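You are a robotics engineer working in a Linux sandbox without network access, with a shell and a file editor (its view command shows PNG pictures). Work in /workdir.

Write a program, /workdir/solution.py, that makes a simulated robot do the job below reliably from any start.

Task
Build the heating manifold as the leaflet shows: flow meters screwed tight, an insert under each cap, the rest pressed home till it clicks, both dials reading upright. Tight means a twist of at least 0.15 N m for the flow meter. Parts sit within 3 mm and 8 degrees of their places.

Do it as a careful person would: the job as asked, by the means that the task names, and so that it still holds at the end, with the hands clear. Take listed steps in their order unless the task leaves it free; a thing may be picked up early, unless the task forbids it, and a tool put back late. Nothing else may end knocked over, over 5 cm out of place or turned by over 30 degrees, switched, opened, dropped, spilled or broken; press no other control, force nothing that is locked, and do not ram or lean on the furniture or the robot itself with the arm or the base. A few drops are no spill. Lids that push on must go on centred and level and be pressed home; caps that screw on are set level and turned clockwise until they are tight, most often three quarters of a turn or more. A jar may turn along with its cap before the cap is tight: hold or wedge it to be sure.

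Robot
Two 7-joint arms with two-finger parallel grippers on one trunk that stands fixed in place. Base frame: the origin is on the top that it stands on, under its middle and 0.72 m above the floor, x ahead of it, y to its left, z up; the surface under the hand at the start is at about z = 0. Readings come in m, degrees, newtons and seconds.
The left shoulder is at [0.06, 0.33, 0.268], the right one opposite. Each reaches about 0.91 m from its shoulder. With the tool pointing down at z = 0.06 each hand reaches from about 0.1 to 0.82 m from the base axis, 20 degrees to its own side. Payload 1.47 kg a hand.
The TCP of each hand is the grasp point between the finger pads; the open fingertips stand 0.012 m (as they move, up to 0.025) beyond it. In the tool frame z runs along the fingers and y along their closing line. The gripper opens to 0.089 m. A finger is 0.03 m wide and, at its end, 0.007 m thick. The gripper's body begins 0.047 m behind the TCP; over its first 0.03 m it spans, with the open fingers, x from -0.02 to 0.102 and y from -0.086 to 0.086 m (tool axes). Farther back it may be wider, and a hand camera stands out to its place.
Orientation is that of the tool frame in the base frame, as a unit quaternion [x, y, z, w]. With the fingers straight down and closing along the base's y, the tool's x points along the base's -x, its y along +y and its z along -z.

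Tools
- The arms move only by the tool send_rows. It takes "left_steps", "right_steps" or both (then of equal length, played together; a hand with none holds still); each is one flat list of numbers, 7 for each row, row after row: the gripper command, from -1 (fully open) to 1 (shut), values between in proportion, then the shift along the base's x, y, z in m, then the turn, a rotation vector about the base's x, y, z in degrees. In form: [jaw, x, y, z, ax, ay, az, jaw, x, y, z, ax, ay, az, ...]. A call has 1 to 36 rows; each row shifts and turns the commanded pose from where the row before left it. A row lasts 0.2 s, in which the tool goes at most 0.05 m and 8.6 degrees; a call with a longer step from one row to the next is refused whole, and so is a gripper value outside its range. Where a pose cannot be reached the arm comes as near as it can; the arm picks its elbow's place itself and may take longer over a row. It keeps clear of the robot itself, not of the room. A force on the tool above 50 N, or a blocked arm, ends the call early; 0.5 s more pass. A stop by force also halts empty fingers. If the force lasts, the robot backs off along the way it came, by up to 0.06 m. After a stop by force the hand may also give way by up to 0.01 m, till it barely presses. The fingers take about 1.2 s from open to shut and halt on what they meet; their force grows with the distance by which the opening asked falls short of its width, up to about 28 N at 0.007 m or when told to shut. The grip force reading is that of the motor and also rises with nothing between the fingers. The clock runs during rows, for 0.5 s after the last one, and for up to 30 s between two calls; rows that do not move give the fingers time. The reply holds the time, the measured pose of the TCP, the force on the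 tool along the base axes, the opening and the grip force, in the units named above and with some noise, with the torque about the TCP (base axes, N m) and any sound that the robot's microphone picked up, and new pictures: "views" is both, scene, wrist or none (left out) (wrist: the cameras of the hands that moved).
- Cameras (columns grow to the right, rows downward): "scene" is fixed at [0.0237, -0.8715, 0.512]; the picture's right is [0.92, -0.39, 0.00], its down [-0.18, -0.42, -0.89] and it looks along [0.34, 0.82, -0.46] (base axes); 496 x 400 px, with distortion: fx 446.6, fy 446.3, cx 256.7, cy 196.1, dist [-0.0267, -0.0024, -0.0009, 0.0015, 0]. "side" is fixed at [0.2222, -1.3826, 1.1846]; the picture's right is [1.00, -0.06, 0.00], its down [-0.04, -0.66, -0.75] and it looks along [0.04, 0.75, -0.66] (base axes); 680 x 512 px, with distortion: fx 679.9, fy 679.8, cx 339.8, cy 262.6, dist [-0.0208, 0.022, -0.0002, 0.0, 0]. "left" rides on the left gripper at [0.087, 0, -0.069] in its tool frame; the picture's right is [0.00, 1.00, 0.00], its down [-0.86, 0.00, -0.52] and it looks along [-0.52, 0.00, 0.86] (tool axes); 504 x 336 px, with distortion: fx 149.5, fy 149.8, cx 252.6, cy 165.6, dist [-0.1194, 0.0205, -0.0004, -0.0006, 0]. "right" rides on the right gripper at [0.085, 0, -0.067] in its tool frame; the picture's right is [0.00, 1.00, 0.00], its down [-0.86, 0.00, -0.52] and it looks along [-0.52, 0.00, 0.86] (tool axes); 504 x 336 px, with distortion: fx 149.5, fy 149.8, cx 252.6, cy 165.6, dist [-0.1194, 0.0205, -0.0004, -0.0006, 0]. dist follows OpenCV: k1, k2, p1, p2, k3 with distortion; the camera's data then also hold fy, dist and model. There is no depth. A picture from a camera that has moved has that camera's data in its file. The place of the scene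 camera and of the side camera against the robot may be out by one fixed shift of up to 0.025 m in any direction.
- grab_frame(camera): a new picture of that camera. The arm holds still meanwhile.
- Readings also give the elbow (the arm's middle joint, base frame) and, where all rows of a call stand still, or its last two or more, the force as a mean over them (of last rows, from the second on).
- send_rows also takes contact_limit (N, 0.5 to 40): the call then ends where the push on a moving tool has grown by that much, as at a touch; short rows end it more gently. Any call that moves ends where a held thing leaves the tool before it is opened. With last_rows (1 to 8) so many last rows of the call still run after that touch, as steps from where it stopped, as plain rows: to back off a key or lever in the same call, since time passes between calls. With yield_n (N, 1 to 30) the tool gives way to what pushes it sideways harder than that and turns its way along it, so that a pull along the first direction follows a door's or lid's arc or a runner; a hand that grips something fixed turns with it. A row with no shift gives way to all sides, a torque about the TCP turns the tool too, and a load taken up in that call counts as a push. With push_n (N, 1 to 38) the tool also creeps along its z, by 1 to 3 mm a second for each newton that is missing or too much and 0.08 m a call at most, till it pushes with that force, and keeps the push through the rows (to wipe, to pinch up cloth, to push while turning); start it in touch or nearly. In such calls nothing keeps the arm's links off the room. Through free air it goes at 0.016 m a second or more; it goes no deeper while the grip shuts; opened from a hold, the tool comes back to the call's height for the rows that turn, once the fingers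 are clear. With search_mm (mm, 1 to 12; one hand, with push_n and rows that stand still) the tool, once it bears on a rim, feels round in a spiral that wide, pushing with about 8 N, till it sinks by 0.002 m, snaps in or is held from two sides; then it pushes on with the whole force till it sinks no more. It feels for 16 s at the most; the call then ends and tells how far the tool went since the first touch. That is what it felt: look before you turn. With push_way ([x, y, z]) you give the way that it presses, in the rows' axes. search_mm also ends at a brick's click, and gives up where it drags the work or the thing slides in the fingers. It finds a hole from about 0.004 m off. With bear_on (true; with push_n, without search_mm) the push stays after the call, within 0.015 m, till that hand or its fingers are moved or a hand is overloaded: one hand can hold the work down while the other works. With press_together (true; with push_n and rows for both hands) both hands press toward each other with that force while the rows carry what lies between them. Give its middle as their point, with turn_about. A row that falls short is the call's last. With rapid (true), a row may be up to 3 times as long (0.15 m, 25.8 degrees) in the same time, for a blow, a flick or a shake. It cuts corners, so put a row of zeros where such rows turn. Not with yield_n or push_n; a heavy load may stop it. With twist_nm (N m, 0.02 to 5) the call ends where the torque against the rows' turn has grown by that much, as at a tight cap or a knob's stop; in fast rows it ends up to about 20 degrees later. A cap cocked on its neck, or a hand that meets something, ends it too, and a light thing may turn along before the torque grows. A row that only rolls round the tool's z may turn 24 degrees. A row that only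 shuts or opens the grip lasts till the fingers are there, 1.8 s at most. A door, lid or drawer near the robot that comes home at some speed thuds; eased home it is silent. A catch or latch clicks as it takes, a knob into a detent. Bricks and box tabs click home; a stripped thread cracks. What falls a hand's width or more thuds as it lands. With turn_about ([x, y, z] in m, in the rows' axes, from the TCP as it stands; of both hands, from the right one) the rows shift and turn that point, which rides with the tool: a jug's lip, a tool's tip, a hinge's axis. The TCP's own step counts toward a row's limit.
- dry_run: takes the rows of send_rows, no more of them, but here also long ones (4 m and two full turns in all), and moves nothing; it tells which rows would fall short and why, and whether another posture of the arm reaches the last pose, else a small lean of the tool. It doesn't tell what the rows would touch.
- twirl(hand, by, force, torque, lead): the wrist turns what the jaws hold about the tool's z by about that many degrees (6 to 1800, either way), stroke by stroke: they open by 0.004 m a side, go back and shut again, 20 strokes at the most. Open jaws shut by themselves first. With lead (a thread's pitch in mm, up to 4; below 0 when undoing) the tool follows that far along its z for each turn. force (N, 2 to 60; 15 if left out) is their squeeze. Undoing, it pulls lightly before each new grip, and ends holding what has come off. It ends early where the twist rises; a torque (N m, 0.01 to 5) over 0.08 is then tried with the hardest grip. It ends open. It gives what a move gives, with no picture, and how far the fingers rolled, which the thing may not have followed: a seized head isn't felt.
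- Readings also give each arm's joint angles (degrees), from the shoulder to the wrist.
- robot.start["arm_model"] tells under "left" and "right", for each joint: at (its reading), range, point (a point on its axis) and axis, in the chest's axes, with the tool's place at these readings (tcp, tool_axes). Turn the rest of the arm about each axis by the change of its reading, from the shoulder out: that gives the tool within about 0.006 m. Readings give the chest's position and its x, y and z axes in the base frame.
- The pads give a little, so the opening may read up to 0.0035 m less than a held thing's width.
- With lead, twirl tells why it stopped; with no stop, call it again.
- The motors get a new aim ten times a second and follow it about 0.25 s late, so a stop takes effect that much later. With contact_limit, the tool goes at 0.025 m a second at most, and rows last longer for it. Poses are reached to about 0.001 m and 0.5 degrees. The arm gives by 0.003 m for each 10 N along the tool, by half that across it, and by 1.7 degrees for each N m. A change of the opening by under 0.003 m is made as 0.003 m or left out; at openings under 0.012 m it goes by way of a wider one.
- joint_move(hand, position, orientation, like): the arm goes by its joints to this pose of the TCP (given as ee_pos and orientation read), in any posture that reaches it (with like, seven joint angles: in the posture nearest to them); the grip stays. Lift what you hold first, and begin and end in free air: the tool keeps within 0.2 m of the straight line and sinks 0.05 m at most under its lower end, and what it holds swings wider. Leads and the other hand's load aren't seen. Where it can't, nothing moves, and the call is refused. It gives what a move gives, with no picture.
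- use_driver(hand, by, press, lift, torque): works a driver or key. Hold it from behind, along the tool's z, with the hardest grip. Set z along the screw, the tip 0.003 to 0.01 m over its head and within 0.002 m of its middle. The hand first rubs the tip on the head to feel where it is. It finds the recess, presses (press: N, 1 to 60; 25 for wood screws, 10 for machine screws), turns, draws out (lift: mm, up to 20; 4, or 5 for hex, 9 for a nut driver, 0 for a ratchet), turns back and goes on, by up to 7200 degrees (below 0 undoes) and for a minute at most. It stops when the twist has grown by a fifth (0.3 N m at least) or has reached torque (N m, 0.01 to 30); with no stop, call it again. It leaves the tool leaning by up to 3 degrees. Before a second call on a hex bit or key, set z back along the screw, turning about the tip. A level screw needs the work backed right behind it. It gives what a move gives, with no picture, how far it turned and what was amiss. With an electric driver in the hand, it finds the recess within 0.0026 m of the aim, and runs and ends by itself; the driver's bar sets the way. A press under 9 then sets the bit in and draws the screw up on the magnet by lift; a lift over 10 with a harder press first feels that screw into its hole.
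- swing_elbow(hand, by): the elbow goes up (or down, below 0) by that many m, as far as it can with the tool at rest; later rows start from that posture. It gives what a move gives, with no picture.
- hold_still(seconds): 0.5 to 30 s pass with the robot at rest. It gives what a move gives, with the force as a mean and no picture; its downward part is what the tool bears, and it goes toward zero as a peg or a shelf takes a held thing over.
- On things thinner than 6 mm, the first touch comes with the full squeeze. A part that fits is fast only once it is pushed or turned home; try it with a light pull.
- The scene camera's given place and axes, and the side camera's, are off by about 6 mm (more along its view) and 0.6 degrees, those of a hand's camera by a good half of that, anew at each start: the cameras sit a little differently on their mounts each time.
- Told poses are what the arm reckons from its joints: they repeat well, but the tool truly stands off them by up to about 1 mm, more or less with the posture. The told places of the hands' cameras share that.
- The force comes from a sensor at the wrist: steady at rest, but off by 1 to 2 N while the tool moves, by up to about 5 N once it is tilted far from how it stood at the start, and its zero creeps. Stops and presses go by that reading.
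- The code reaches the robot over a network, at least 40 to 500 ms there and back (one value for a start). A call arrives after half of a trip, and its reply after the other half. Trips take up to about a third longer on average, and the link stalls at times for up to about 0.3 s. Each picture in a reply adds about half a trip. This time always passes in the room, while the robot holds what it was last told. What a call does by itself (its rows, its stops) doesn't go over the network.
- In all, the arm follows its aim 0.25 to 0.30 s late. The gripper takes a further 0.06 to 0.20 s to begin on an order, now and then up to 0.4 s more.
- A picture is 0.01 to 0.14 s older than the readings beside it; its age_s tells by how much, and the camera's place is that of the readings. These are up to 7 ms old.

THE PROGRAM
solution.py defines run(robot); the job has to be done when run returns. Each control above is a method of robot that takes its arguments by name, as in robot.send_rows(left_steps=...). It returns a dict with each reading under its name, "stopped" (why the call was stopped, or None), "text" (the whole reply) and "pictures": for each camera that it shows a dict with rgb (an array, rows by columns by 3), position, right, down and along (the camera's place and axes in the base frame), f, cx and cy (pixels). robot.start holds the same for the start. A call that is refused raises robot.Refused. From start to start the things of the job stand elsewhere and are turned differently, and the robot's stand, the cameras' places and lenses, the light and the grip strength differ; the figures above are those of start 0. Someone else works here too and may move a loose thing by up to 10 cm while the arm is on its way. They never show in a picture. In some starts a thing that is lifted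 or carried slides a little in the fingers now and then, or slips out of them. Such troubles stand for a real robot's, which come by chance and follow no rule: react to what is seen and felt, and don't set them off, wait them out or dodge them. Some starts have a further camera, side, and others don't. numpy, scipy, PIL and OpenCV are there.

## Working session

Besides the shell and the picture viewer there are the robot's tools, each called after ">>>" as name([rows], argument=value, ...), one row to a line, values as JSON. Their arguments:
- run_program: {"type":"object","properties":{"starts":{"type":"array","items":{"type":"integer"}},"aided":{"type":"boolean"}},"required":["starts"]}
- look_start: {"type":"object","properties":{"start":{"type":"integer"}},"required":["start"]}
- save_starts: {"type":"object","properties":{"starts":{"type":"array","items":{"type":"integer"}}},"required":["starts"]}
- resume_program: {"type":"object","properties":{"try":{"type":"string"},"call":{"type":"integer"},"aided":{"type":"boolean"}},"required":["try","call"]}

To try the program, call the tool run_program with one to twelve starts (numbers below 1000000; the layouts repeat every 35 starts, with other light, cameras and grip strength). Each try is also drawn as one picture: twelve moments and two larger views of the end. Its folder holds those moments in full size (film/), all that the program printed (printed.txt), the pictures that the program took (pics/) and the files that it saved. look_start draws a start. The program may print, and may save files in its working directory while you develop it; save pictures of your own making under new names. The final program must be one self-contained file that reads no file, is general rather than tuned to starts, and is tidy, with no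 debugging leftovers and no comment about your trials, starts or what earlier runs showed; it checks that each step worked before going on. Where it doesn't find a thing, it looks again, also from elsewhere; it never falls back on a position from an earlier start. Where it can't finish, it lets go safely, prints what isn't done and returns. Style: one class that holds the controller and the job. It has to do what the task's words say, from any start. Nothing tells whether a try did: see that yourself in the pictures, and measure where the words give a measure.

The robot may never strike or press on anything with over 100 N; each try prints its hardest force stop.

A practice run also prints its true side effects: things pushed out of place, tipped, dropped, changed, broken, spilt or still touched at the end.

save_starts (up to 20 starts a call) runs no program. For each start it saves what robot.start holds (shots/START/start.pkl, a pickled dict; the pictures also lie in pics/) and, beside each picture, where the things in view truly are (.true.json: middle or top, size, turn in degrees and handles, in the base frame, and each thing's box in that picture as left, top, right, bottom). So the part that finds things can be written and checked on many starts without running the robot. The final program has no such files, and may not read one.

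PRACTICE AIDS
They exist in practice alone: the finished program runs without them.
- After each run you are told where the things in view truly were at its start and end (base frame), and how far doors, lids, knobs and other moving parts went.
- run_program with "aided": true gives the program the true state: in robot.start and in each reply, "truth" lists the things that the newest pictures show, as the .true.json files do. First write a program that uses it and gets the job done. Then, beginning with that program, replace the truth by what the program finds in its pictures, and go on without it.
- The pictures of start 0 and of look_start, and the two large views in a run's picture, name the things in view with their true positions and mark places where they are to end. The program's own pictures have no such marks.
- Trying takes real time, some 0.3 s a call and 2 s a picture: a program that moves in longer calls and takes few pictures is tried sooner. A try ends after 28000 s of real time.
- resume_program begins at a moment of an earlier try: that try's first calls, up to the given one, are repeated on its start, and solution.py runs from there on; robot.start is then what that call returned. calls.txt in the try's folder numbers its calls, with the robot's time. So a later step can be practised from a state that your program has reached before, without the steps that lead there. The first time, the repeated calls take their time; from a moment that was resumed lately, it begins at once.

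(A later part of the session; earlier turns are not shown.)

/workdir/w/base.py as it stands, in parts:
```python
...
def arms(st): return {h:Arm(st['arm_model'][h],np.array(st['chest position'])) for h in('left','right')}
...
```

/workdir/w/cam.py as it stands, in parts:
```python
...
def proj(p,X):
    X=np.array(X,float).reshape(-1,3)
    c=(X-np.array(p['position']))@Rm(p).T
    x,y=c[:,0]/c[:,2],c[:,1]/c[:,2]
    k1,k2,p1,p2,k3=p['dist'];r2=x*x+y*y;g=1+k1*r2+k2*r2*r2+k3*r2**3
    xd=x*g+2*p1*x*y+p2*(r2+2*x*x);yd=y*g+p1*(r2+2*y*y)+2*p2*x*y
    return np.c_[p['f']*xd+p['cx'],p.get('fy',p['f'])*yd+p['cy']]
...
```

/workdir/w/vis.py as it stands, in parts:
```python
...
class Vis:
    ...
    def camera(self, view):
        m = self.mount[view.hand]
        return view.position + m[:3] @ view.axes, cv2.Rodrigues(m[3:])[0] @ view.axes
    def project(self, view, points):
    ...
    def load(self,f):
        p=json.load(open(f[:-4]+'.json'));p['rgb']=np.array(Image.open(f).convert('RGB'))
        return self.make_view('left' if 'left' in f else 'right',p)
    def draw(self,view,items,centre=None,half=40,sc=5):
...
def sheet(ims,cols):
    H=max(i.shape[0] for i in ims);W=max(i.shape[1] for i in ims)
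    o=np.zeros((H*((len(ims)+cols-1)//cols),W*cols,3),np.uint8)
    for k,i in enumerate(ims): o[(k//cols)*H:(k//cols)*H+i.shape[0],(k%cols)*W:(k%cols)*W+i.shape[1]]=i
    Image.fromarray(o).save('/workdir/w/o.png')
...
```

```bash
cd /workdir/w; cat > k2.py <<'EOF'
import pickle,numpy as np
T=pickle.load(open('truth.pkl','rb'));M=pickle.load(open('man.pkl','rb'))
L=np.array([0.06,0.33]);R=np.array([0.06,-0.33])
for s in sorted(range(35),key=lambda s:M[s][1]):
    print(s,np.round(M[s],3),end=' ')
    for n in ('flow meter','valve insert','blue valve cap','air vent','red thermometer','red handle'):
        xs=[np.array(t['centre'][:2]) for t in T[s] if t['name']==n]
        if n in('flow meter','valve insert','air vent'):
            l=[np.linalg.norm(x-L) for x in xs];r=[np.linalg.norm(x-R) for x in xs]
            if xs: print(n.split()[-1][:3],'L%.2f-%.2f R%.2f-%.2f'%(min(l),max(l),min(r),max(r)),end=' | ')
        else:
            print(n.split()[-1][:3],' '.join('%.2f/%.2f'%(np.linalg.norm(x-L),np.linalg.norm(x-R)) for x in xs),end=' | ')
    print()
from PIL import Image,ImageDraw
im=Image.new('RGB',(7*260,5*330),'white');d=ImageDraw.Draw(im)
for k,s in enumerate(sorted(range(35),key=lambda s:M[s][1])):
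    ox,oy=(k%7)*260,(k//7)*330
    f=lambda x,y:(ox+30+x*300,oy+165-(y-M[s][1])*260*1.1)
    f=lambda x,y:(ox+30+x*280,oy+175-(y-M[s][1])*280)
    def c(x,y,r,col):
        u,v=f(x,y);d.ellipse([u-r*280,v-r*280,u+r*280,v+r*280],fill=col)
    for p in (L,R):
        if abs(p[1]-M[s][1])<0.6:c(*p,0.063,'grey')
    for sx in(-1,1): d.line([f(M[s][0]+sx*.065,M[s][1]-.17),f(M[s][0]+sx*.065,M[s][1]+.24)],fill='black',width=8)
    for t in T[s]:
        col={'flow meter':'red','valve insert':'orange','blue valve cap':'blue','air vent':'green','red thermometer':'magenta','red handle':'brown'}[t['name']]
        c(*t['centre'][:2],t['size'][0]/2,col)
    d.text((ox+5,oy+5),'%d %.2f'%(s,M[s][1]),fill='black');d.rectangle([ox,oy,ox+260,oy+330],outline='black')
im.save('o.png')
EOF
python3 k2.py
```

```text
18 [ 0.324 -0.194 -1.   ] met L0.27-0.41 R0.54-0.61 | ins L0.24-0.40 R0.48-0.56 | cap 0.83/0.24 0.71/0.14 0.86/0.29 0.74/0.24 | ven L0.90-0.96 R0.25-0.33 | the 0.92/0.27 | han 0.81/0.32 | 
26 [ 0.327 -0.191  0.   ] met L0.27-0.31 R0.39-0.55 | ins L0.21-0.26 R0.41-0.57 | cap 0.74/0.12 0.70/0.15 0.78/0.31 0.78/0.22 | ven L0.90-0.97 R0.31-0.36 | the 0.90/0.27 | han 0.87/0.34 | 
1 [ 0.315 -0.098 -1.   ] met L0.35-0.41 R0.60-0.77 | ins L0.29-0.36 R0.61-0.77 | cap 0.73/0.18 0.55/0.17 0.74/0.24 0.65/0.27 | ven L0.88-0.93 R0.36-0.36 | the 0.83/0.30 | han 0.74/0.30 | 
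2 [ 0.333 -0.098  0.   ] met L0.31-0.37 R0.62-0.79 | ins L0.25-0.32 R0.63-0.79 | cap 0.59/0.10 0.64/0.14 0.73/0.13 0.69/0.25 | ven L0.82-0.89 R0.21-0.26 | the 0.81/0.17 | han 0.70/0.30 | 
6 [ 0.321 -0.092  0.   ] met L0.31-0.41 R0.69-0.76 | ins L0.26-0.37 R0.63-0.71 | cap 0.70/0.11 0.56/0.14 0.70/0.17 0.62/0.17 | ven L0.86-0.92 R0.35-0.37 | the 0.83/0.29 | han 0.73/0.40 | 
23 [ 0.321 -0.092  0.   ] met L0.25-0.38 R0.64-0.70 | ins L0.21-0.35 R0.58-0.65 | cap 0.68/0.10 0.56/0.13 0.80/0.35 0.66/0.29 | ven L0.83-0.90 R0.27-0.31 | the 0.82/0.22 | han 0.74/0.30 | 
33 [ 0.318 -0.092  0.   ] met L0.26-0.32 R0.56-0.72 | ins L0.20-0.27 R0.58-0.74 | cap 0.72/0.13 0.63/0.17 0.79/0.27 0.54/0.17 | ven L0.79-0.87 R0.19-0.25 | the 0.79/0.15 | han 0.80/0.40 | 
20 [ 0.327 -0.089  0.   ] met L0.35-0.43 R0.63-0.80 | ins L0.29-0.39 R0.64-0.81 | cap 0.74/0.19 0.60/0.17 0.82/0.32 0.69/0.25 | ven L0.85-0.90 R0.25-0.27 | the 0.81/0.19 | han 0.80/0.40 | 
24 [ 0.324 -0.089 -1.   ] met L0.32-0.34 R0.58-0.74 | ins L0.26-0.29 R0.57-0.74 | cap 0.65/0.28 0.60/0.18 0.72/0.18 0.69/0.24 | ven L0.85-0.92 R0.30-0.36 | the 0.86/0.27 | han 0.76/0.29 | 
7 [ 0.321 -0.047  0.   ] met L0.23-0.32 R0.65-0.75 | ins L0.17-0.28 R0.60-0.71 | cap 0.69/0.11 0.62/0.12 0.62/0.20 0.67/0.24 | ven L0.83-0.89 R0.30-0.32 | the 0.80/0.24 | han 0.65/0.32 | 
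22 [ 0.321 -0.047  0.   ] met L0.23-0.25 R0.68-0.82 | ins L0.17-0.20 R0.64-0.79 | cap 0.61/0.10 0.62/0.15 0.69/0.15 0.68/0.26 | ven L0.78-0.84 R0.21-0.24 | the 0.75/0.15 | han 0.67/0.39 | 
0 [ 0.324 -0.044  0.   ] met L0.23-0.25 R0.66-0.80 | ins L0.17-0.19 R0.63-0.78 | cap 0.54/0.13 0.62/0.12 0.73/0.31 0.61/0.28 | ven L0.79-0.86 R0.31-0.33 | the 0.77/0.25 | han 0.71/0.39 | 
10 [ 0.324  0.004 -1.   ] met L0.26-0.31 R0.63-0.76 | ins L0.20-0.26 R0.59-0.73 | cap 0.50/0.18 0.53/0.21 0.67/0.20 0.57/0.26 | ven L0.73-0.81 R0.20-0.24 | the 0.74/0.15 | han 0.71/0.43 | 
5 [0.315 0.007 0.   ] met L0.24-0.32 R0.70-0.86 | ins L0.18-0.28 R0.69-0.86 | cap 0.55/0.14 0.46/0.21 0.59/0.18 0.66/0.29 | ven L0.74-0.82 R0.22-0.27 | the 0.75/0.17 | han 0.60/0.33 | 
12 [ 0.324  0.01  -1.   ] met L0.24-0.30 R0.69-0.80 | ins L0.18-0.25 R0.64-0.75 | cap 0.53/0.14 0.42/0.25 0.65/0.16 0.59/0.29 | ven L0.79-0.84 R0.34-0.35 | the 0.75/0.28 | han 0.68/0.31 | 
27 [0.321 0.01  0.   ] met L0.35-0.36 R0.69-0.83 | ins L0.29-0.30 R0.66-0.81 | cap 0.65/0.17 0.50/0.17 0.51/0.22 0.58/0.24 | ven L0.74-0.81 R0.22-0.27 | the 0.76/0.18 | han 0.64/0.30 | 
21 [ 0.324  0.103 -1.   ] met L0.29-0.32 R0.81-0.94 | ins L0.23-0.27 R0.77-0.90 | cap 0.48/0.20 0.46/0.26 0.56/0.26 0.48/0.32 | ven L0.72-0.78 R0.36-0.37 | the 0.69/0.30 | han 0.56/0.35 | 
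28 [ 0.324  0.109 -1.   ] met L0.14-0.31 R0.76-0.91 | ins L0.14-0.31 R0.79-0.93 | cap 0.48/0.22 0.32/0.35 0.59/0.31 0.48/0.31 | ven L0.70-0.77 R0.36-0.37 | the 0.69/0.30 | han 0.55/0.46 | 
17 [ 0.327  0.121 -1.   ] met L0.33-0.34 R0.81-0.92 | ins L0.27-0.29 R0.76-0.88 | cap 0.54/0.17 0.45/0.22 0.56/0.26 0.37/0.33 | ven L0.68-0.75 R0.36-0.37 | the 0.66/0.30 | han 0.60/0.44 | 
25 [0.327 0.202 0.   ] met L0.21-0.36 R0.83-0.99 | ins L0.18-0.34 R0.82-0.99 | cap 0.38/0.29 0.31/0.40 0.50/0.48 0.44/0.35 | ven L0.62-0.66 R0.28-0.34 | the 0.57/0.30 | han 0.47/0.58 | 
8 [0.327 0.205 0.   ] met L0.20-0.36 R0.82-0.98 | ins L0.19-0.36 R0.84-1.00 | cap 0.44/0.31 0.39/0.36 0.48/0.36 0.41/0.41 | ven L0.55-0.62 R0.30-0.32 | the 0.53/0.27 | han 0.46/0.45 | 
19 [0.327 0.205 0.   ] met L0.25-0.32 R0.84-0.97 | ins L0.19-0.28 R0.80-0.93 | cap 0.41/0.26 0.31/0.36 0.40/0.36 0.42/0.39 | ven L0.61-0.65 R0.27-0.32 | the 0.56/0.28 | han 0.46/0.41 | 
30 [0.327 0.205 1.   ] met L0.25-0.35 R0.86-1.00 | ins L0.19-0.32 R0.83-0.98 | cap 0.37/0.32 0.25/0.41 0.48/0.30 0.39/0.36 | ven L0.61-0.68 R0.36-0.36 | the 0.59/0.30 | han 0.44/0.45 | 
34 [ 0.324  0.205 -1.   ] met L0.24-0.37 R0.84-1.00 | ins L0.20-0.34 R0.83-0.99 | cap 0.31/0.37 0.36/0.37 0.43/0.32 0.42/0.46 | ven L0.60-0.66 R0.28-0.31 | the 0.57/0.26 | han 0.49/0.38 | 
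3 [ 0.321  0.208 -1.   ] met L0.27-0.39 R0.87-1.03 | ins L0.23-0.36 R0.85-1.01 | cap 0.40/0.30 0.32/0.39 0.49/0.34 0.41/0.39 | ven L0.57-0.63 R0.28-0.32 | the 0.54/0.27 | han 0.47/0.42 | 
29 [0.33  0.208 1.   ] met L0.27-0.34 R0.86-0.98 | ins L0.21-0.29 R0.82-0.95 | cap 0.43/0.25 0.32/0.35 0.46/0.29 0.40/0.38 | ven L0.59-0.65 R0.31-0.33 | the 0.56/0.27 | han 0.44/0.45 | 
32 [0.321 0.208 0.   ] met L0.25-0.37 R0.83-0.99 | ins L0.20-0.34 R0.82-0.98 | cap 0.46/0.26 0.36/0.34 0.50/0.39 0.39/0.39 | ven L0.61-0.66 R0.32-0.37 | the 0.56/0.32 | han 0.42/0.46 | 
11 [0.33  0.214 1.   ] met L0.29-0.35 R0.87-0.99 | ins L0.23-0.31 R0.83-0.96 | cap 0.33/0.35 0.44/0.45 0.41/0.29 0.39/0.38 | ven L0.62-0.67 R0.34-0.38 | the 0.58/0.33 | han 0.50/0.38 | 
9 [0.324 0.298 0.   ] met L0.26-0.43 R0.91-1.06 | ins L0.29-0.44 R0.94-1.08 | cap 0.24/0.45 0.30/0.43 0.39/0.39 0.43/0.56 | ven L0.53-0.58 R0.38-0.43 | the 0.48/0.38 | han 0.44/0.45 | 
14 [0.327 0.301 0.   ] met L0.40-0.48 R0.98-1.11 | ins L0.34-0.44 R0.94-1.08 | cap 0.25/0.43 0.26/0.48 0.42/0.43 0.36/0.53 | ven L0.42-0.49 R0.29-0.32 | the 0.43/0.27 | han 0.47/0.65 | 
16 [0.324 0.301 0.   ] met L0.37-0.42 R0.95-1.06 | ins L0.31-0.37 R0.90-1.01 | cap 0.33/0.38 0.20/0.50 0.39/0.42 0.32/0.49 | ven L0.49-0.53 R0.26-0.33 | the 0.44/0.32 | han 0.43/0.46 | 
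13 [0.327 0.304 0.   ] met L0.19-0.36 R0.83-0.98 | ins L0.21-0.36 R0.86-1.01 | cap 0.22/0.48 0.31/0.54 0.48/0.45 0.29/0.42 | ven L0.45-0.52 R0.33-0.37 | the 0.44/0.32 | han 0.39/0.52 | 
4 [0.324 0.307 0.   ] met L0.47-0.50 R1.01-1.11 | ins L0.41-0.45 R0.96-1.07 | cap 0.22/0.45 0.17/0.54 0.37/0.36 0.27/0.44 | ven L0.48-0.53 R0.23-0.30 | the 0.43/0.29 | han 0.35/0.53 | 
15 [0.318 0.307 1.   ] met L0.31-0.46 R0.94-1.10 | ins L0.29-0.44 R0.93-1.10 | cap 0.28/0.43 0.15/0.52 0.42/0.55 0.39/0.45 | ven L0.45-0.51 R0.23-0.30 | the 0.42/0.28 | han 0.37/0.53 | 
31 [0.33  0.307 1.   ] met L0.25-0.41 R0.88-1.05 | ins L0.24-0.40 R0.89-1.05 | cap 0.35/0.38 0.22/0.45 0.43/0.55 0.30/0.43 | ven L0.46-0.50 R0.24-0.31 | the 0.41/0.31 | han 0.37/0.53 | 
```

View /workdir/w/o.png

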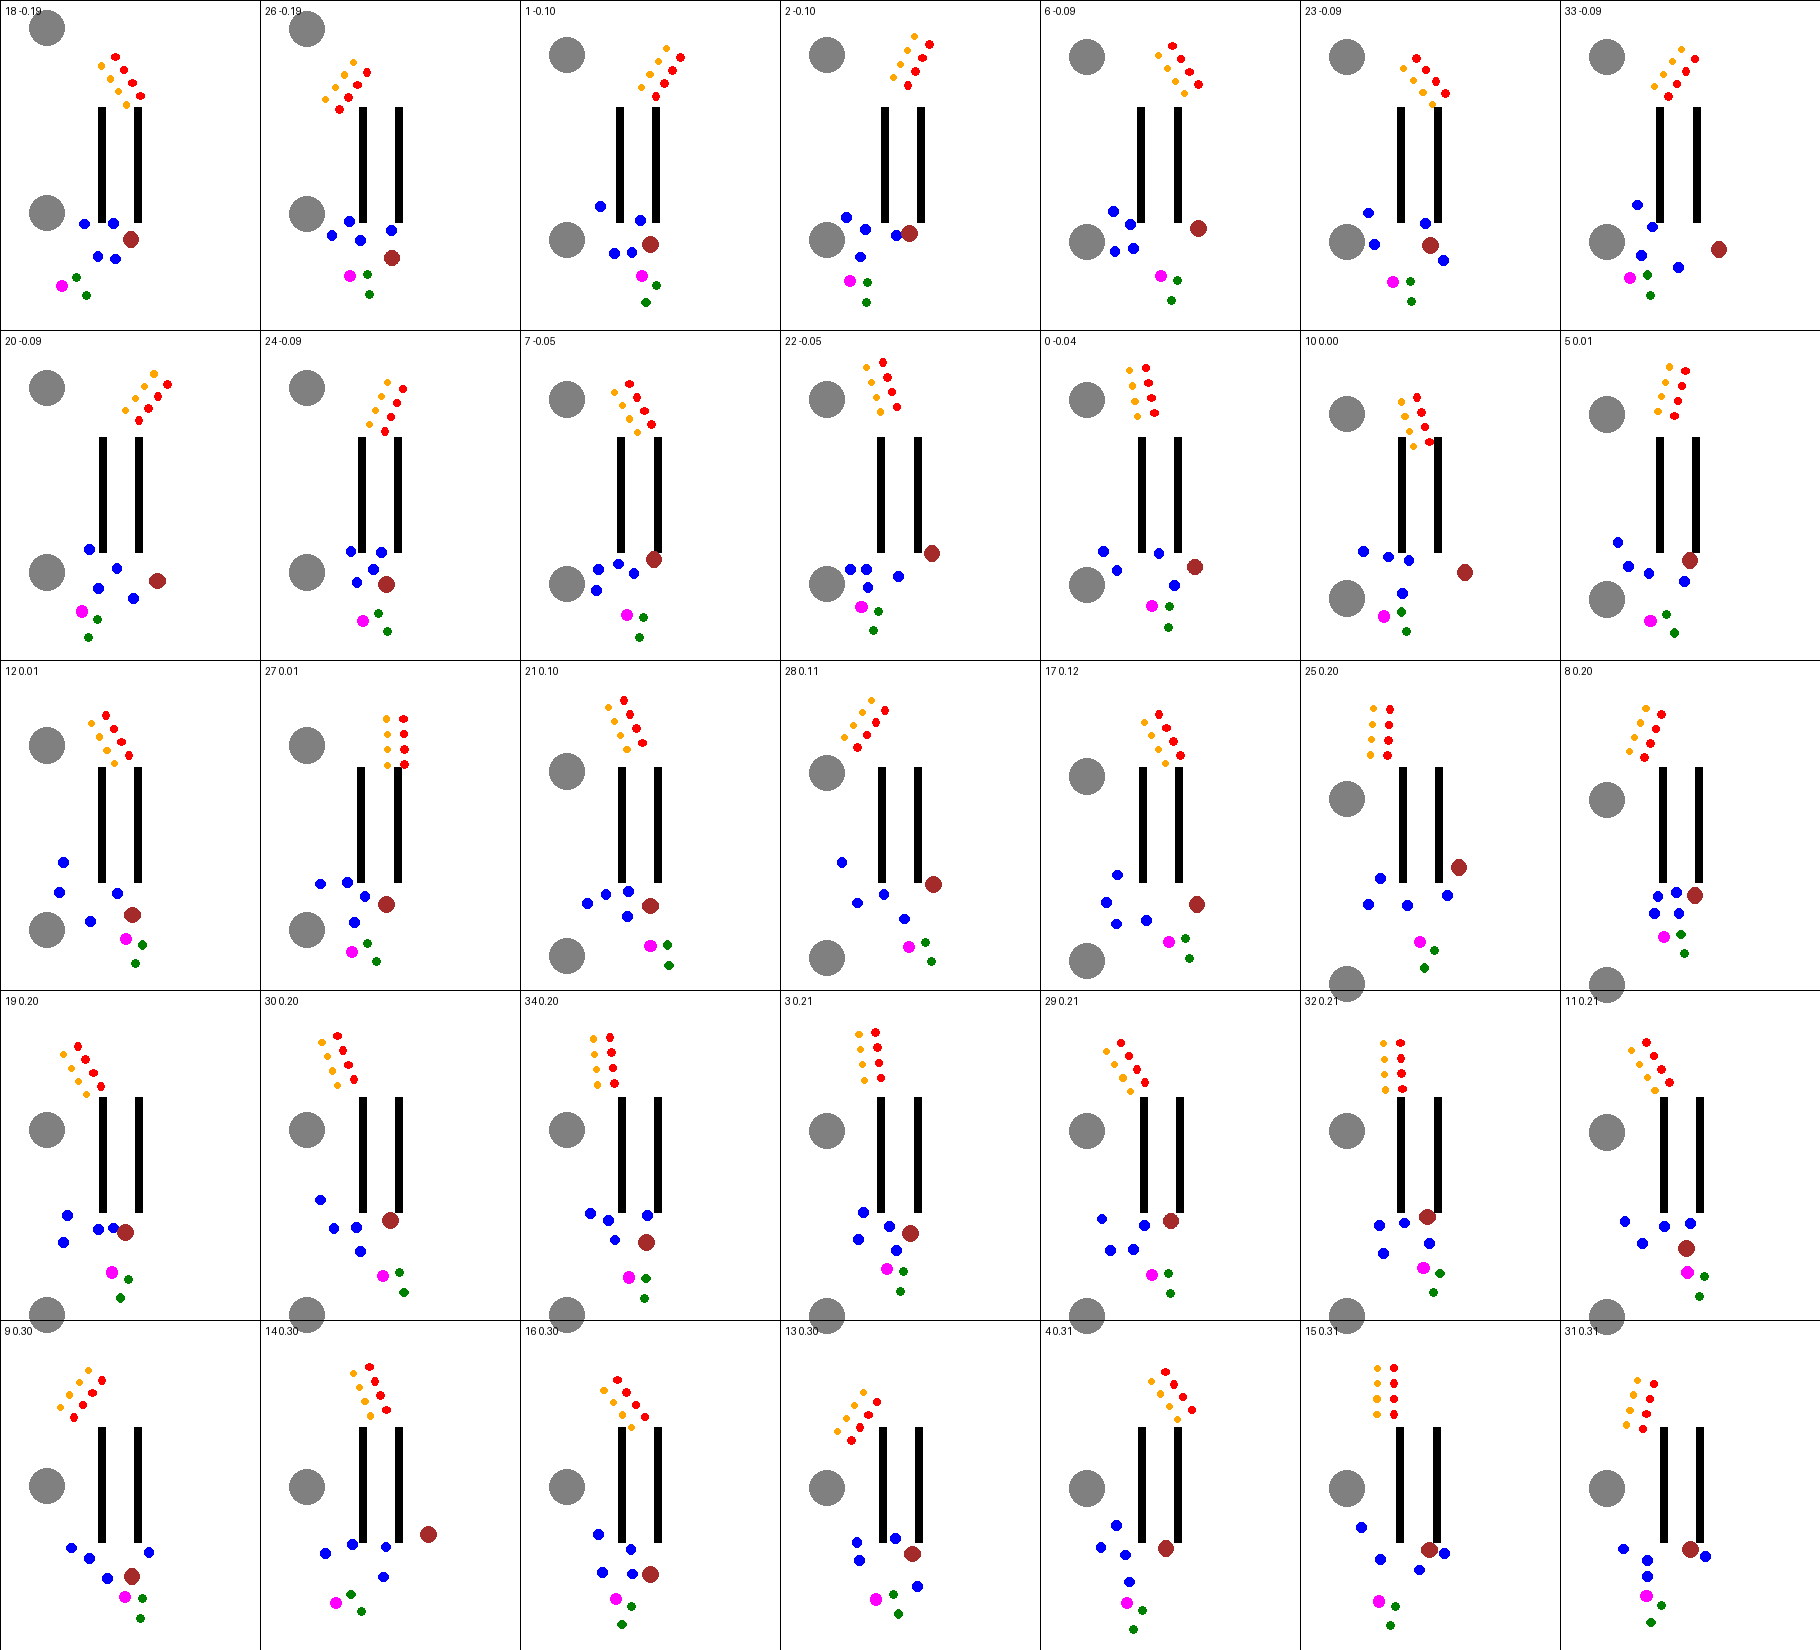

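```bash
cd /workdir/w; cat > m1.py <<'EOF'
from vis import *
import sys
V=Vis();p0=pickle.load(open('par0.pkl','rb'))
for h in V.mount: V.mount[h]=np.array([p0[f'{h}{k}'] for k in range(6)])
fs=sorted(glob.glob('../runs/00[45]_start0/pics/*_left.png')+glob.glob('../runs/00[45]_start0/pics/*_right.png')+glob.glob('../runs/009_start0/pics/*_right.png'))
for f in fs:
    v=V.load(f);print(f[8:],V.camera(v)[0].round(3),v.axes[2].round(2))
EOF
python3 m1.py
```

```text
004_start0/pics/000_left.png [0.245 0.206 0.418] [ 0.52 -0.   -0.86]
004_start0/pics/000_right.png [ 0.294 -0.077  0.454] [ 0.52 -0.   -0.86]
004_start0/pics/003_right.png [ 0.43  -0.061  0.291] [ 0.78  0.   -0.63]
004_start0/pics/006_right.png [0.419 0.059 0.291] [ 0.78  0.   -0.63]
004_start0/pics/008_right.png [0.407 0.179 0.291] [ 0.78 -0.   -0.63]
004_start0/pics/011_right.png [0.367 0.178 0.211] [ 0.78 -0.   -0.63]
004_start0/pics/013_right.png [0.379 0.059 0.211] [ 0.78  0.   -0.63]
004_start0/pics/016_right.png [ 0.39  -0.061  0.211] [ 0.78  0.   -0.63]
004_start0/pics/018_right.png [ 0.35  -0.061  0.14 ] [ 0.78 -0.   -0.62]
004_start0/pics/021_right.png [0.338 0.058 0.14 ] [ 0.78  0.   -0.63]
004_start0/pics/023_right.png [0.326 0.179 0.141] [ 0.78 -0.   -0.63]
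004_start0/pics/027_right.png [0.339 0.199 0.186] [ 0.52 -0.   -0.85]
004_start0/pics/029_right.png [0.34  0.099 0.186] [ 0.52 -0.   -0.85]
004_start0/pics/032_right.png [ 0.34  -0.001  0.186] [ 0.52 -0.   -0.85]
004_start0/pics/034_right.png [ 0.34  -0.121  0.186] [ 0.52 -0.   -0.85]
004_start0/pics/037_right.png [ 0.21  -0.121  0.186] [ 0.52 -0.   -0.86]
004_start0/pics/039_right.png [ 0.209 -0.     0.186] [ 0.52 -0.   -0.86]
004_start0/pics/042_right.png [0.21  0.098 0.186] [ 0.52 -0.   -0.86]
004_start0/pics/044_right.png [0.21  0.199 0.186] [ 0.52 -0.   -0.85]
004_start0/pics/049_right.png [ 0.33  -0.261  0.15 ] [ 0.52  0.01 -0.86]
004_start0/pics/054_right.png [ 0.239 -0.221  0.157] [ 0.52 -0.   -0.85]
004_start0/pics/059_right.png [ 0.22  -0.441  0.187] [ 0.52 -0.   -0.85]
004_start0/pics/064_right.png [ 0.279 -0.441  0.186] [ 0.52 -0.   -0.85]
004_start0/pics/068_left.png [0.178 0.411 0.36 ] [ 0.51  0.   -0.86]
004_start0/pics/071_left.png [0.231 0.362 0.189] [ 0.51  0.   -0.86]
005_start0/pics/000_left.png [0.245 0.206 0.418] [ 0.52 -0.   -0.86]
005_start0/pics/000_right.png [ 0.294 -0.077  0.454] [ 0.52 -0.   -0.86]
005_start0/pics/006_left.png [0.398 0.049 0.37 ] [ 0.01  0.1  -0.99]
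005_start0/pics/009_left.png [0.398 0.049 0.371] [ 0.01  0.1  -0.99]
005_start0/pics/011_left.png [0.398 0.049 0.371] [ 0.01  0.1  -0.99]
005_start0/pics/014_left.png [0.398 0.049 0.371] [ 0.01  0.1  -0.99]
005_start0/pics/016_left.png [0.398 0.049 0.371] [ 0.01  0.1  -0.99]
005_start0/pics/022_right.png [ 0.573 -0.077  0.284] [ 0.32  0.05 -0.94]
005_start0/pics/024_right.png [0.56  0.023 0.283] [ 0.32  0.04 -0.95]
005_start0/pics/027_right.png [0.547 0.122 0.284] [ 0.32  0.04 -0.95]
005_start0/pics/029_right.png [0.533 0.22  0.284] [ 0.32  0.05 -0.94]
005_start0/pics/031_right.png [0.498 0.216 0.224] [ 0.32  0.05 -0.95]
005_start0/pics/034_right.png [0.512 0.118 0.223] [ 0.32  0.04 -0.95]
005_start0/pics/036_right.png [0.526 0.019 0.223] [ 0.33  0.04 -0.94]
005_start0/pics/041_right.png [ 0.505 -0.032  0.232] [ 0.06  0.   -1.  ]
005_start0/pics/043_right.png [0.477 0.166 0.233] [ 0.07 -0.   -1.  ]
005_start0/pics/047_right.png [0.342 0.19  0.195] [-0.52  0.   -0.86]
005_start0/pics/049_right.png [0.343 0.08  0.196] [-0.52  0.   -0.85]
005_start0/pics/052_right.png [ 0.341 -0.029  0.196] [-0.51 -0.   -0.86]
005_start0/pics/054_right.png [ 0.342 -0.13   0.196] [-0.52  0.   -0.85]
005_start0/pics/057_right.png [ 0.452 -0.129  0.197] [-0.51 -0.   -0.86]
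005_start0/pics/059_right.png [ 0.452 -0.03   0.196] [-0.52  0.   -0.85]
005_start0/pics/062_right.png [0.453 0.08  0.196] [-0.51 -0.   -0.86]
005_start0/pics/064_right.png [0.452 0.19  0.196] [-0.52 -0.   -0.86]
005_start0/pics/067_right.png [0.342 0.241 0.196] [-0.   -0.52 -0.86]
005_start0/pics/069_right.png [0.34  0.141 0.195] [-0.   -0.52 -0.86]
005_start0/pics/071_right.png [0.341 0.041 0.197] [-0.   -0.52 -0.86]
005_start0/pics/074_right.png [ 0.34  -0.079  0.197] [-0.   -0.52 -0.86]
005_start0/pics/080_left.png [0.338 0.182 0.188] [ 0.    0.52 -0.86]
005_start0/pics/082_left.png [0.339 0.082 0.188] [-0.    0.51 -0.86]
005_start0/pics/084_left.png [ 0.339 -0.018  0.189] [ 0.    0.52 -0.86]
005_start0/pics/087_left.png [ 0.34  -0.118  0.189] [-0.01  0.51 -0.86]
005_start0/pics/089_left.png [ 0.337 -0.188  0.188] [ 0.01  0.52 -0.86]
009_start0/pics/000_right.png [ 0.294 -0.077  0.454] [ 0.52 -0.   -0.86]
009_start0/pics/026_right.png [0.258 0.132 0.213] [ 0.01 -0.52 -0.86]
009_start0/pics/029_right.png [0.259 0.129 0.186] [-0.   -0.51 -0.86]
009_start0/pics/041_right.png [ 0.389 -0.096  0.206] [-0.   -0.52 -0.86]
009_start0/pics/044_right.png [ 0.385 -0.098  0.191] [ 0.02 -0.5  -0.86]
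009_start0/pics/056_right.png [0.387 0.195 0.211] [ 0.   -0.52 -0.86]
009_start0/pics/058_right.png [0.388 0.194 0.186] [ 0.   -0.53 -0.85]
009_start0/pics/070_right.png [0.388 0.257 0.189] [ 0.   -0.52 -0.86]
009_start0/pics/073_right.png [0.389 0.257 0.175] [-0.   -0.53 -0.85]
009_start0/pics/077_right.png [0.389 0.206 0.266] [-0.   -0.51 -0.86]
```

```bash
cd /workdir/w; cat > m2.py <<'EOF'
from vis import *
import sys
V=Vis();p0=pickle.load(open('par0.pkl','rb'))
for h in V.mount: V.mount[h]=np.array([p0[f'{h}{k}'] for k in range(6)])
X,Y=p0['x'],p0['y']
def plane(f,o,u,v,nu,nv,res=0.0004):
    vw=V.load(f);a=np.arange(nu)*res;b=np.arange(nv)*res
    P=np.array(o)+a[None,:,None]*np.array(u)+b[:,None,None]*np.array(v)
    uv=V.project(vw,P).astype(np.float32)
    im=np.clip(cv2.remap(vw.rgb,uv[...,0],uv[...,1],cv2.INTER_CUBIC)*1.4,0,255).astype(np.uint8)
    for k in range(0,nu,25): im[::3,k]=(0,255,255) if k%125 else (255,255,0)
    for k in range(0,nv,25): im[k,::3]=(0,255,255) if k%125 else (255,255,0)
    return im
R='../runs/005_start0/pics/';R4='../runs/004_start0/pics/'
ims=[plane(R+'080_left.png',[X-.1,Y+.28,.055],[1,0,0],[0,-1,0],500,450),plane(R+'067_right.png',[X-.1,Y+.28,.055],[1,0,0],[0,-1,0],500,450),
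 plane(R+'089_left.png',[X-.1,Y-.05,.055],[1,0,0],[0,-1,0],500,450),
 plane(R4+'042_right.png',[X+.065,Y+.28,.10],[0,-1,0],[0,0,-1],500,250),plane(R+'064_right.png',[X-.065,Y+.28,.10],[0,-1,0],[0,0,-1],500,250),plane(R4+'037_right.png',[X+.065,Y-.05,.10],[0,-1,0],[0,0,-1],500,250)]
sheet(ims,3)
EOF
python3 m2.py
```

```text
(no output)
```

View /workdir/w/o.png

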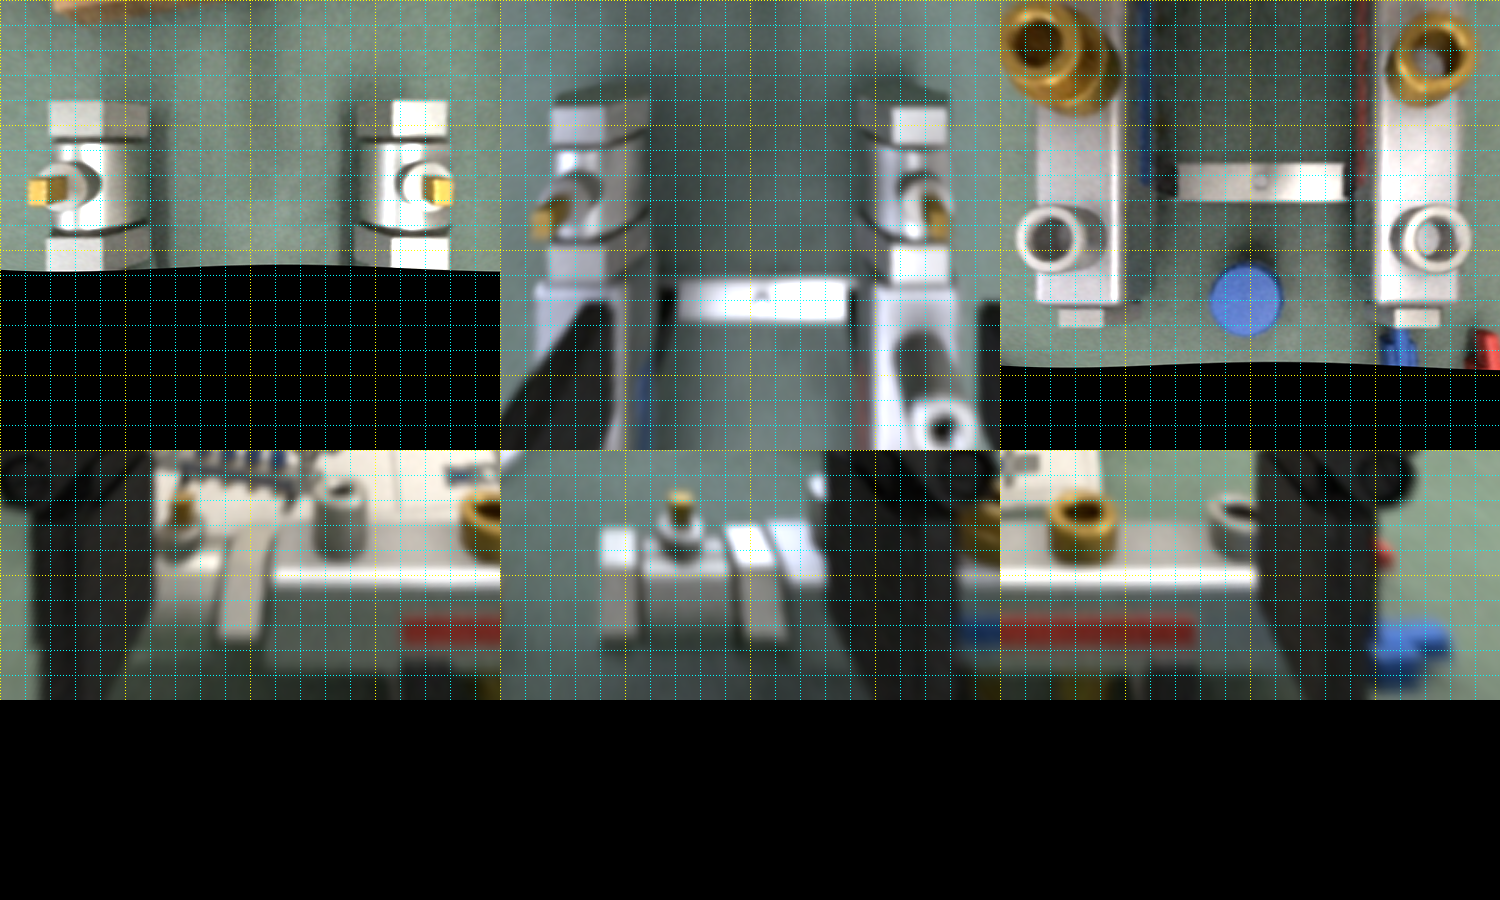

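```bash
cd /workdir/w; python3 - <<'EOF'
import pickle,numpy as np
from vis import *
T=pickle.load(open('truth.pkl','rb'));M=pickle.load(open('man.pkl','rb'))
V=Vis();ims=[]
for s in (10,27,23,17,16,19):
    print(s,np.round(M[s],3),[(t['name'][:5],t['centre'][:2]) for t in T[s] if t['name'] in('flow meter','valve insert') and t['centre'][1]<M[s][1]+0.3])
    for h in ('left','right'):
        v=V.load(f'../shots/{s}/pics/000_{h}.png');ims.append(V.draw(v,[],[M[s][0],M[s][1]+.27,.04],45,4))
sheet(ims,4)
EOF
```

```text
10 [ 0.324  0.004 -1.   ] [('valve', [0.283, 0.266]), ('valve', [0.297, 0.213]), ('flow ', [0.34, 0.282]), ('flow ', [0.355, 0.229])]
27 [0.321 0.01  0.   ] [('valve', [0.348, 0.259]), ('flow ', [0.408, 0.261])]
23 [ 0.321 -0.092  0.   ] [('valve', [0.332, 0.202]), ('valve', [0.367, 0.16]), ('flow ', [0.413, 0.199])]
17 [ 0.327  0.121 -1.   ] [('valve', [0.342, 0.377]), ('flow ', [0.395, 0.405])]
16 [0.324 0.301 0.   ] [('valve', [0.259, 0.587]), ('valve', [0.292, 0.543]), ('flow ', [0.34, 0.579])]
19 [0.327 0.205 0.   ] [('valve', [0.174, 0.504]), ('valve', [0.202, 0.456]), ('flow ', [0.254, 0.485])]
```

View /workdir/w/o.png

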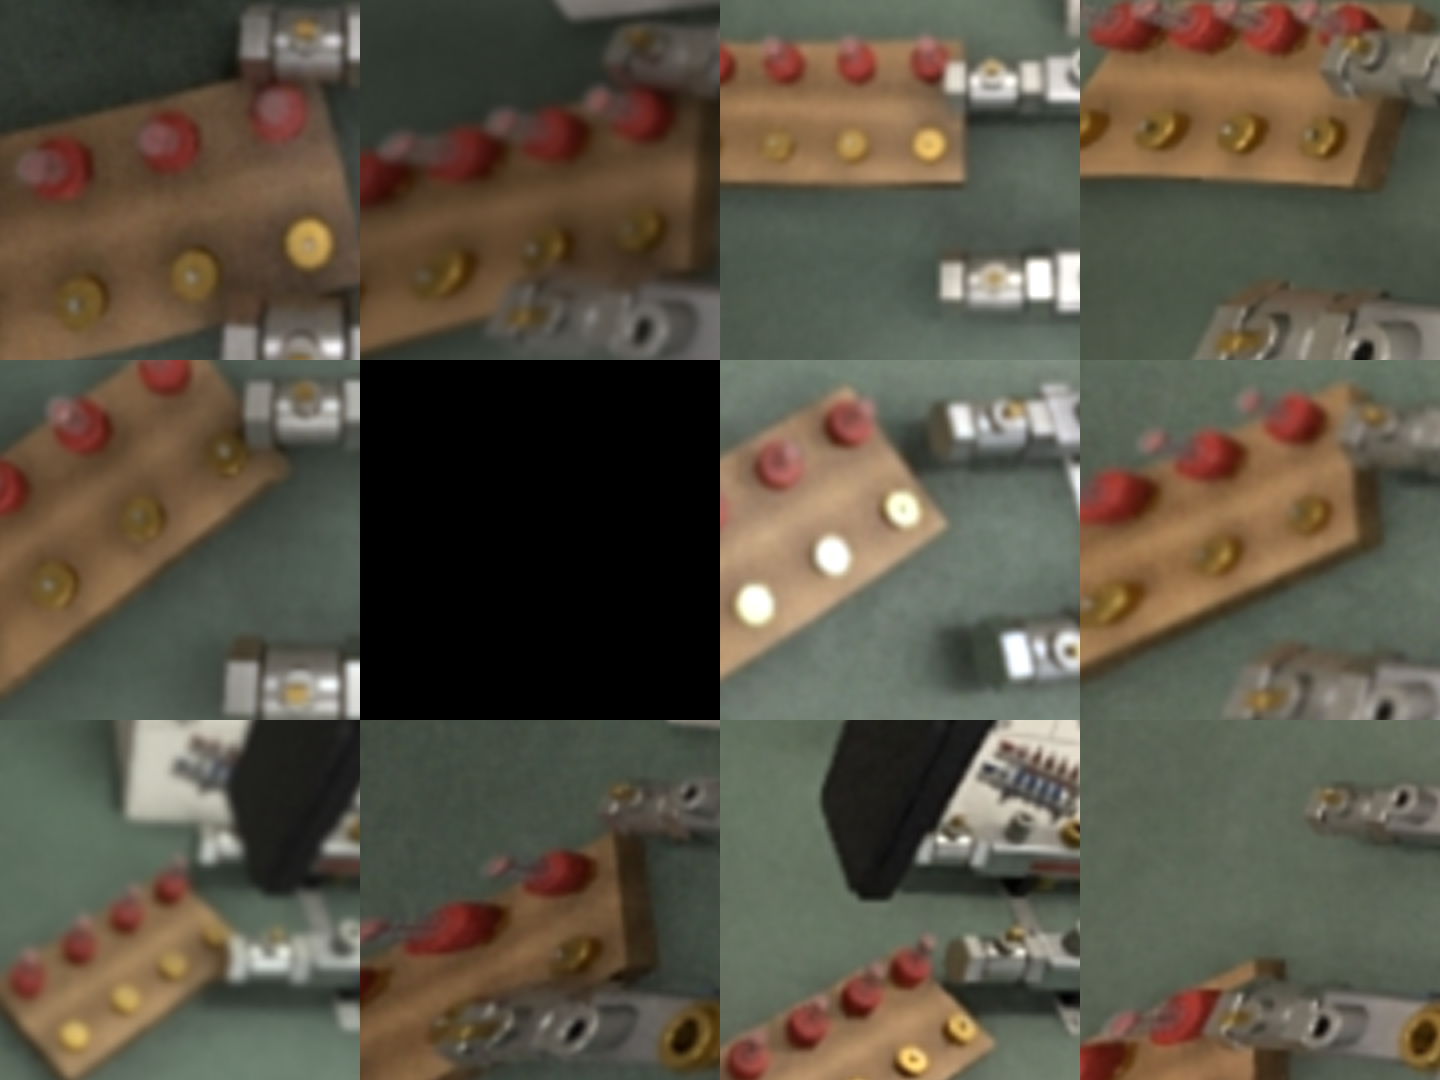

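```bash
cd /workdir/w; cat > k3.py <<'EOF'
from base import *
from cam import *
from vis import sheet
# link index (number of joints before it), from, to (zero posture, relative to the shoulder), radius
LINKS=[(0,(0,0,-0.26),(0,0,-0.11),0.048),(1,(0,0,-0.11),(0,0.015,0),0.05),(2,(0,0.065,0),(0,0.06,0.05),0.052),(2,(0,0.06,0.05),(0,0,0.17),0.048),
(3,(0,0,0.17),(0.0525,0.015,0.293),0.048),(4,(0.0525,0.06,0.293),(0.035,0.055,0.33),0.047),(4,(0.035,0.055,0.33),(-0.025,0,0.45),0.043),
(5,(-0.025,0,0.45),(-0.025,-0.05,0.6),0.04),(5,(-0.025,-0.05,0.6),(-0.025,-0.05,0.6355),0.04),(6,(-0.025,0,0.6355),(-0.101,0,0.6355),0.042),(6,(-0.101,0,0.625),(-0.101,0,0.76),0.04)]
def frames(a,q):
    R=np.eye(3);t=a.P[0].copy();out=[(R,t)]
    ax=[2,1,2,1,2,1,2];pts=np.array([[0,0,0],[0,0,0],[0,0,0.293],[0.0525,0,0.293],[-0.025,0,0.6355],[-0.025,0,0.6355],[-0.101,0,0.7]])
    for i in range(7):
        v=np.zeros(3);v[ax[i]]=np.radians(q[i])*(a.sg if ax[i]==2 else 1)
        r=Rot.from_rotvec(v).as_matrix();t=t+R@(pts[i]-r@pts[i]);R=R@r;out.append((R,t))
    return out
ims=[]
for s,cam in ((0,'side'),(3,'side'),(18,'side'),(6,'side'),(6,'scene'),(18,'scene')):
    st=pickle.load(open(f'../shots/{s}/start.pkl','rb'));p=st['pictures'][cam];im=p['rgb'].copy()
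    for h in('left','right'):
        a=arms(st)[h];F=frames(a,st[h+'_joint angles']);m=np.zeros(im.shape[:2],np.uint8)
        for k,A,Bb,r in LINKS:
            for t in np.linspace(0,1,12):
                c=F[k][0]@(np.array(A)*(1-t)+np.array(Bb)*t)+F[k][1];d=(c-p['position'])@p['along']
                if d>0.1:
                    uv=proj(p,c)[0]
                    if np.abs(uv).max()<3000: cv2.circle(m,tuple(int(x) for x in uv),int(r*p['f']/d),255,-1)
        im[cv2.morphologyEx(m,cv2.MORPH_GRADIENT,np.ones((2,2),np.uint8))>0]=(255,0,0) if h=='left' else (0,0,255)
    ims.append(im)
sheet(ims,3)
EOF
python3 k3.py
```

```text
(no output)
```

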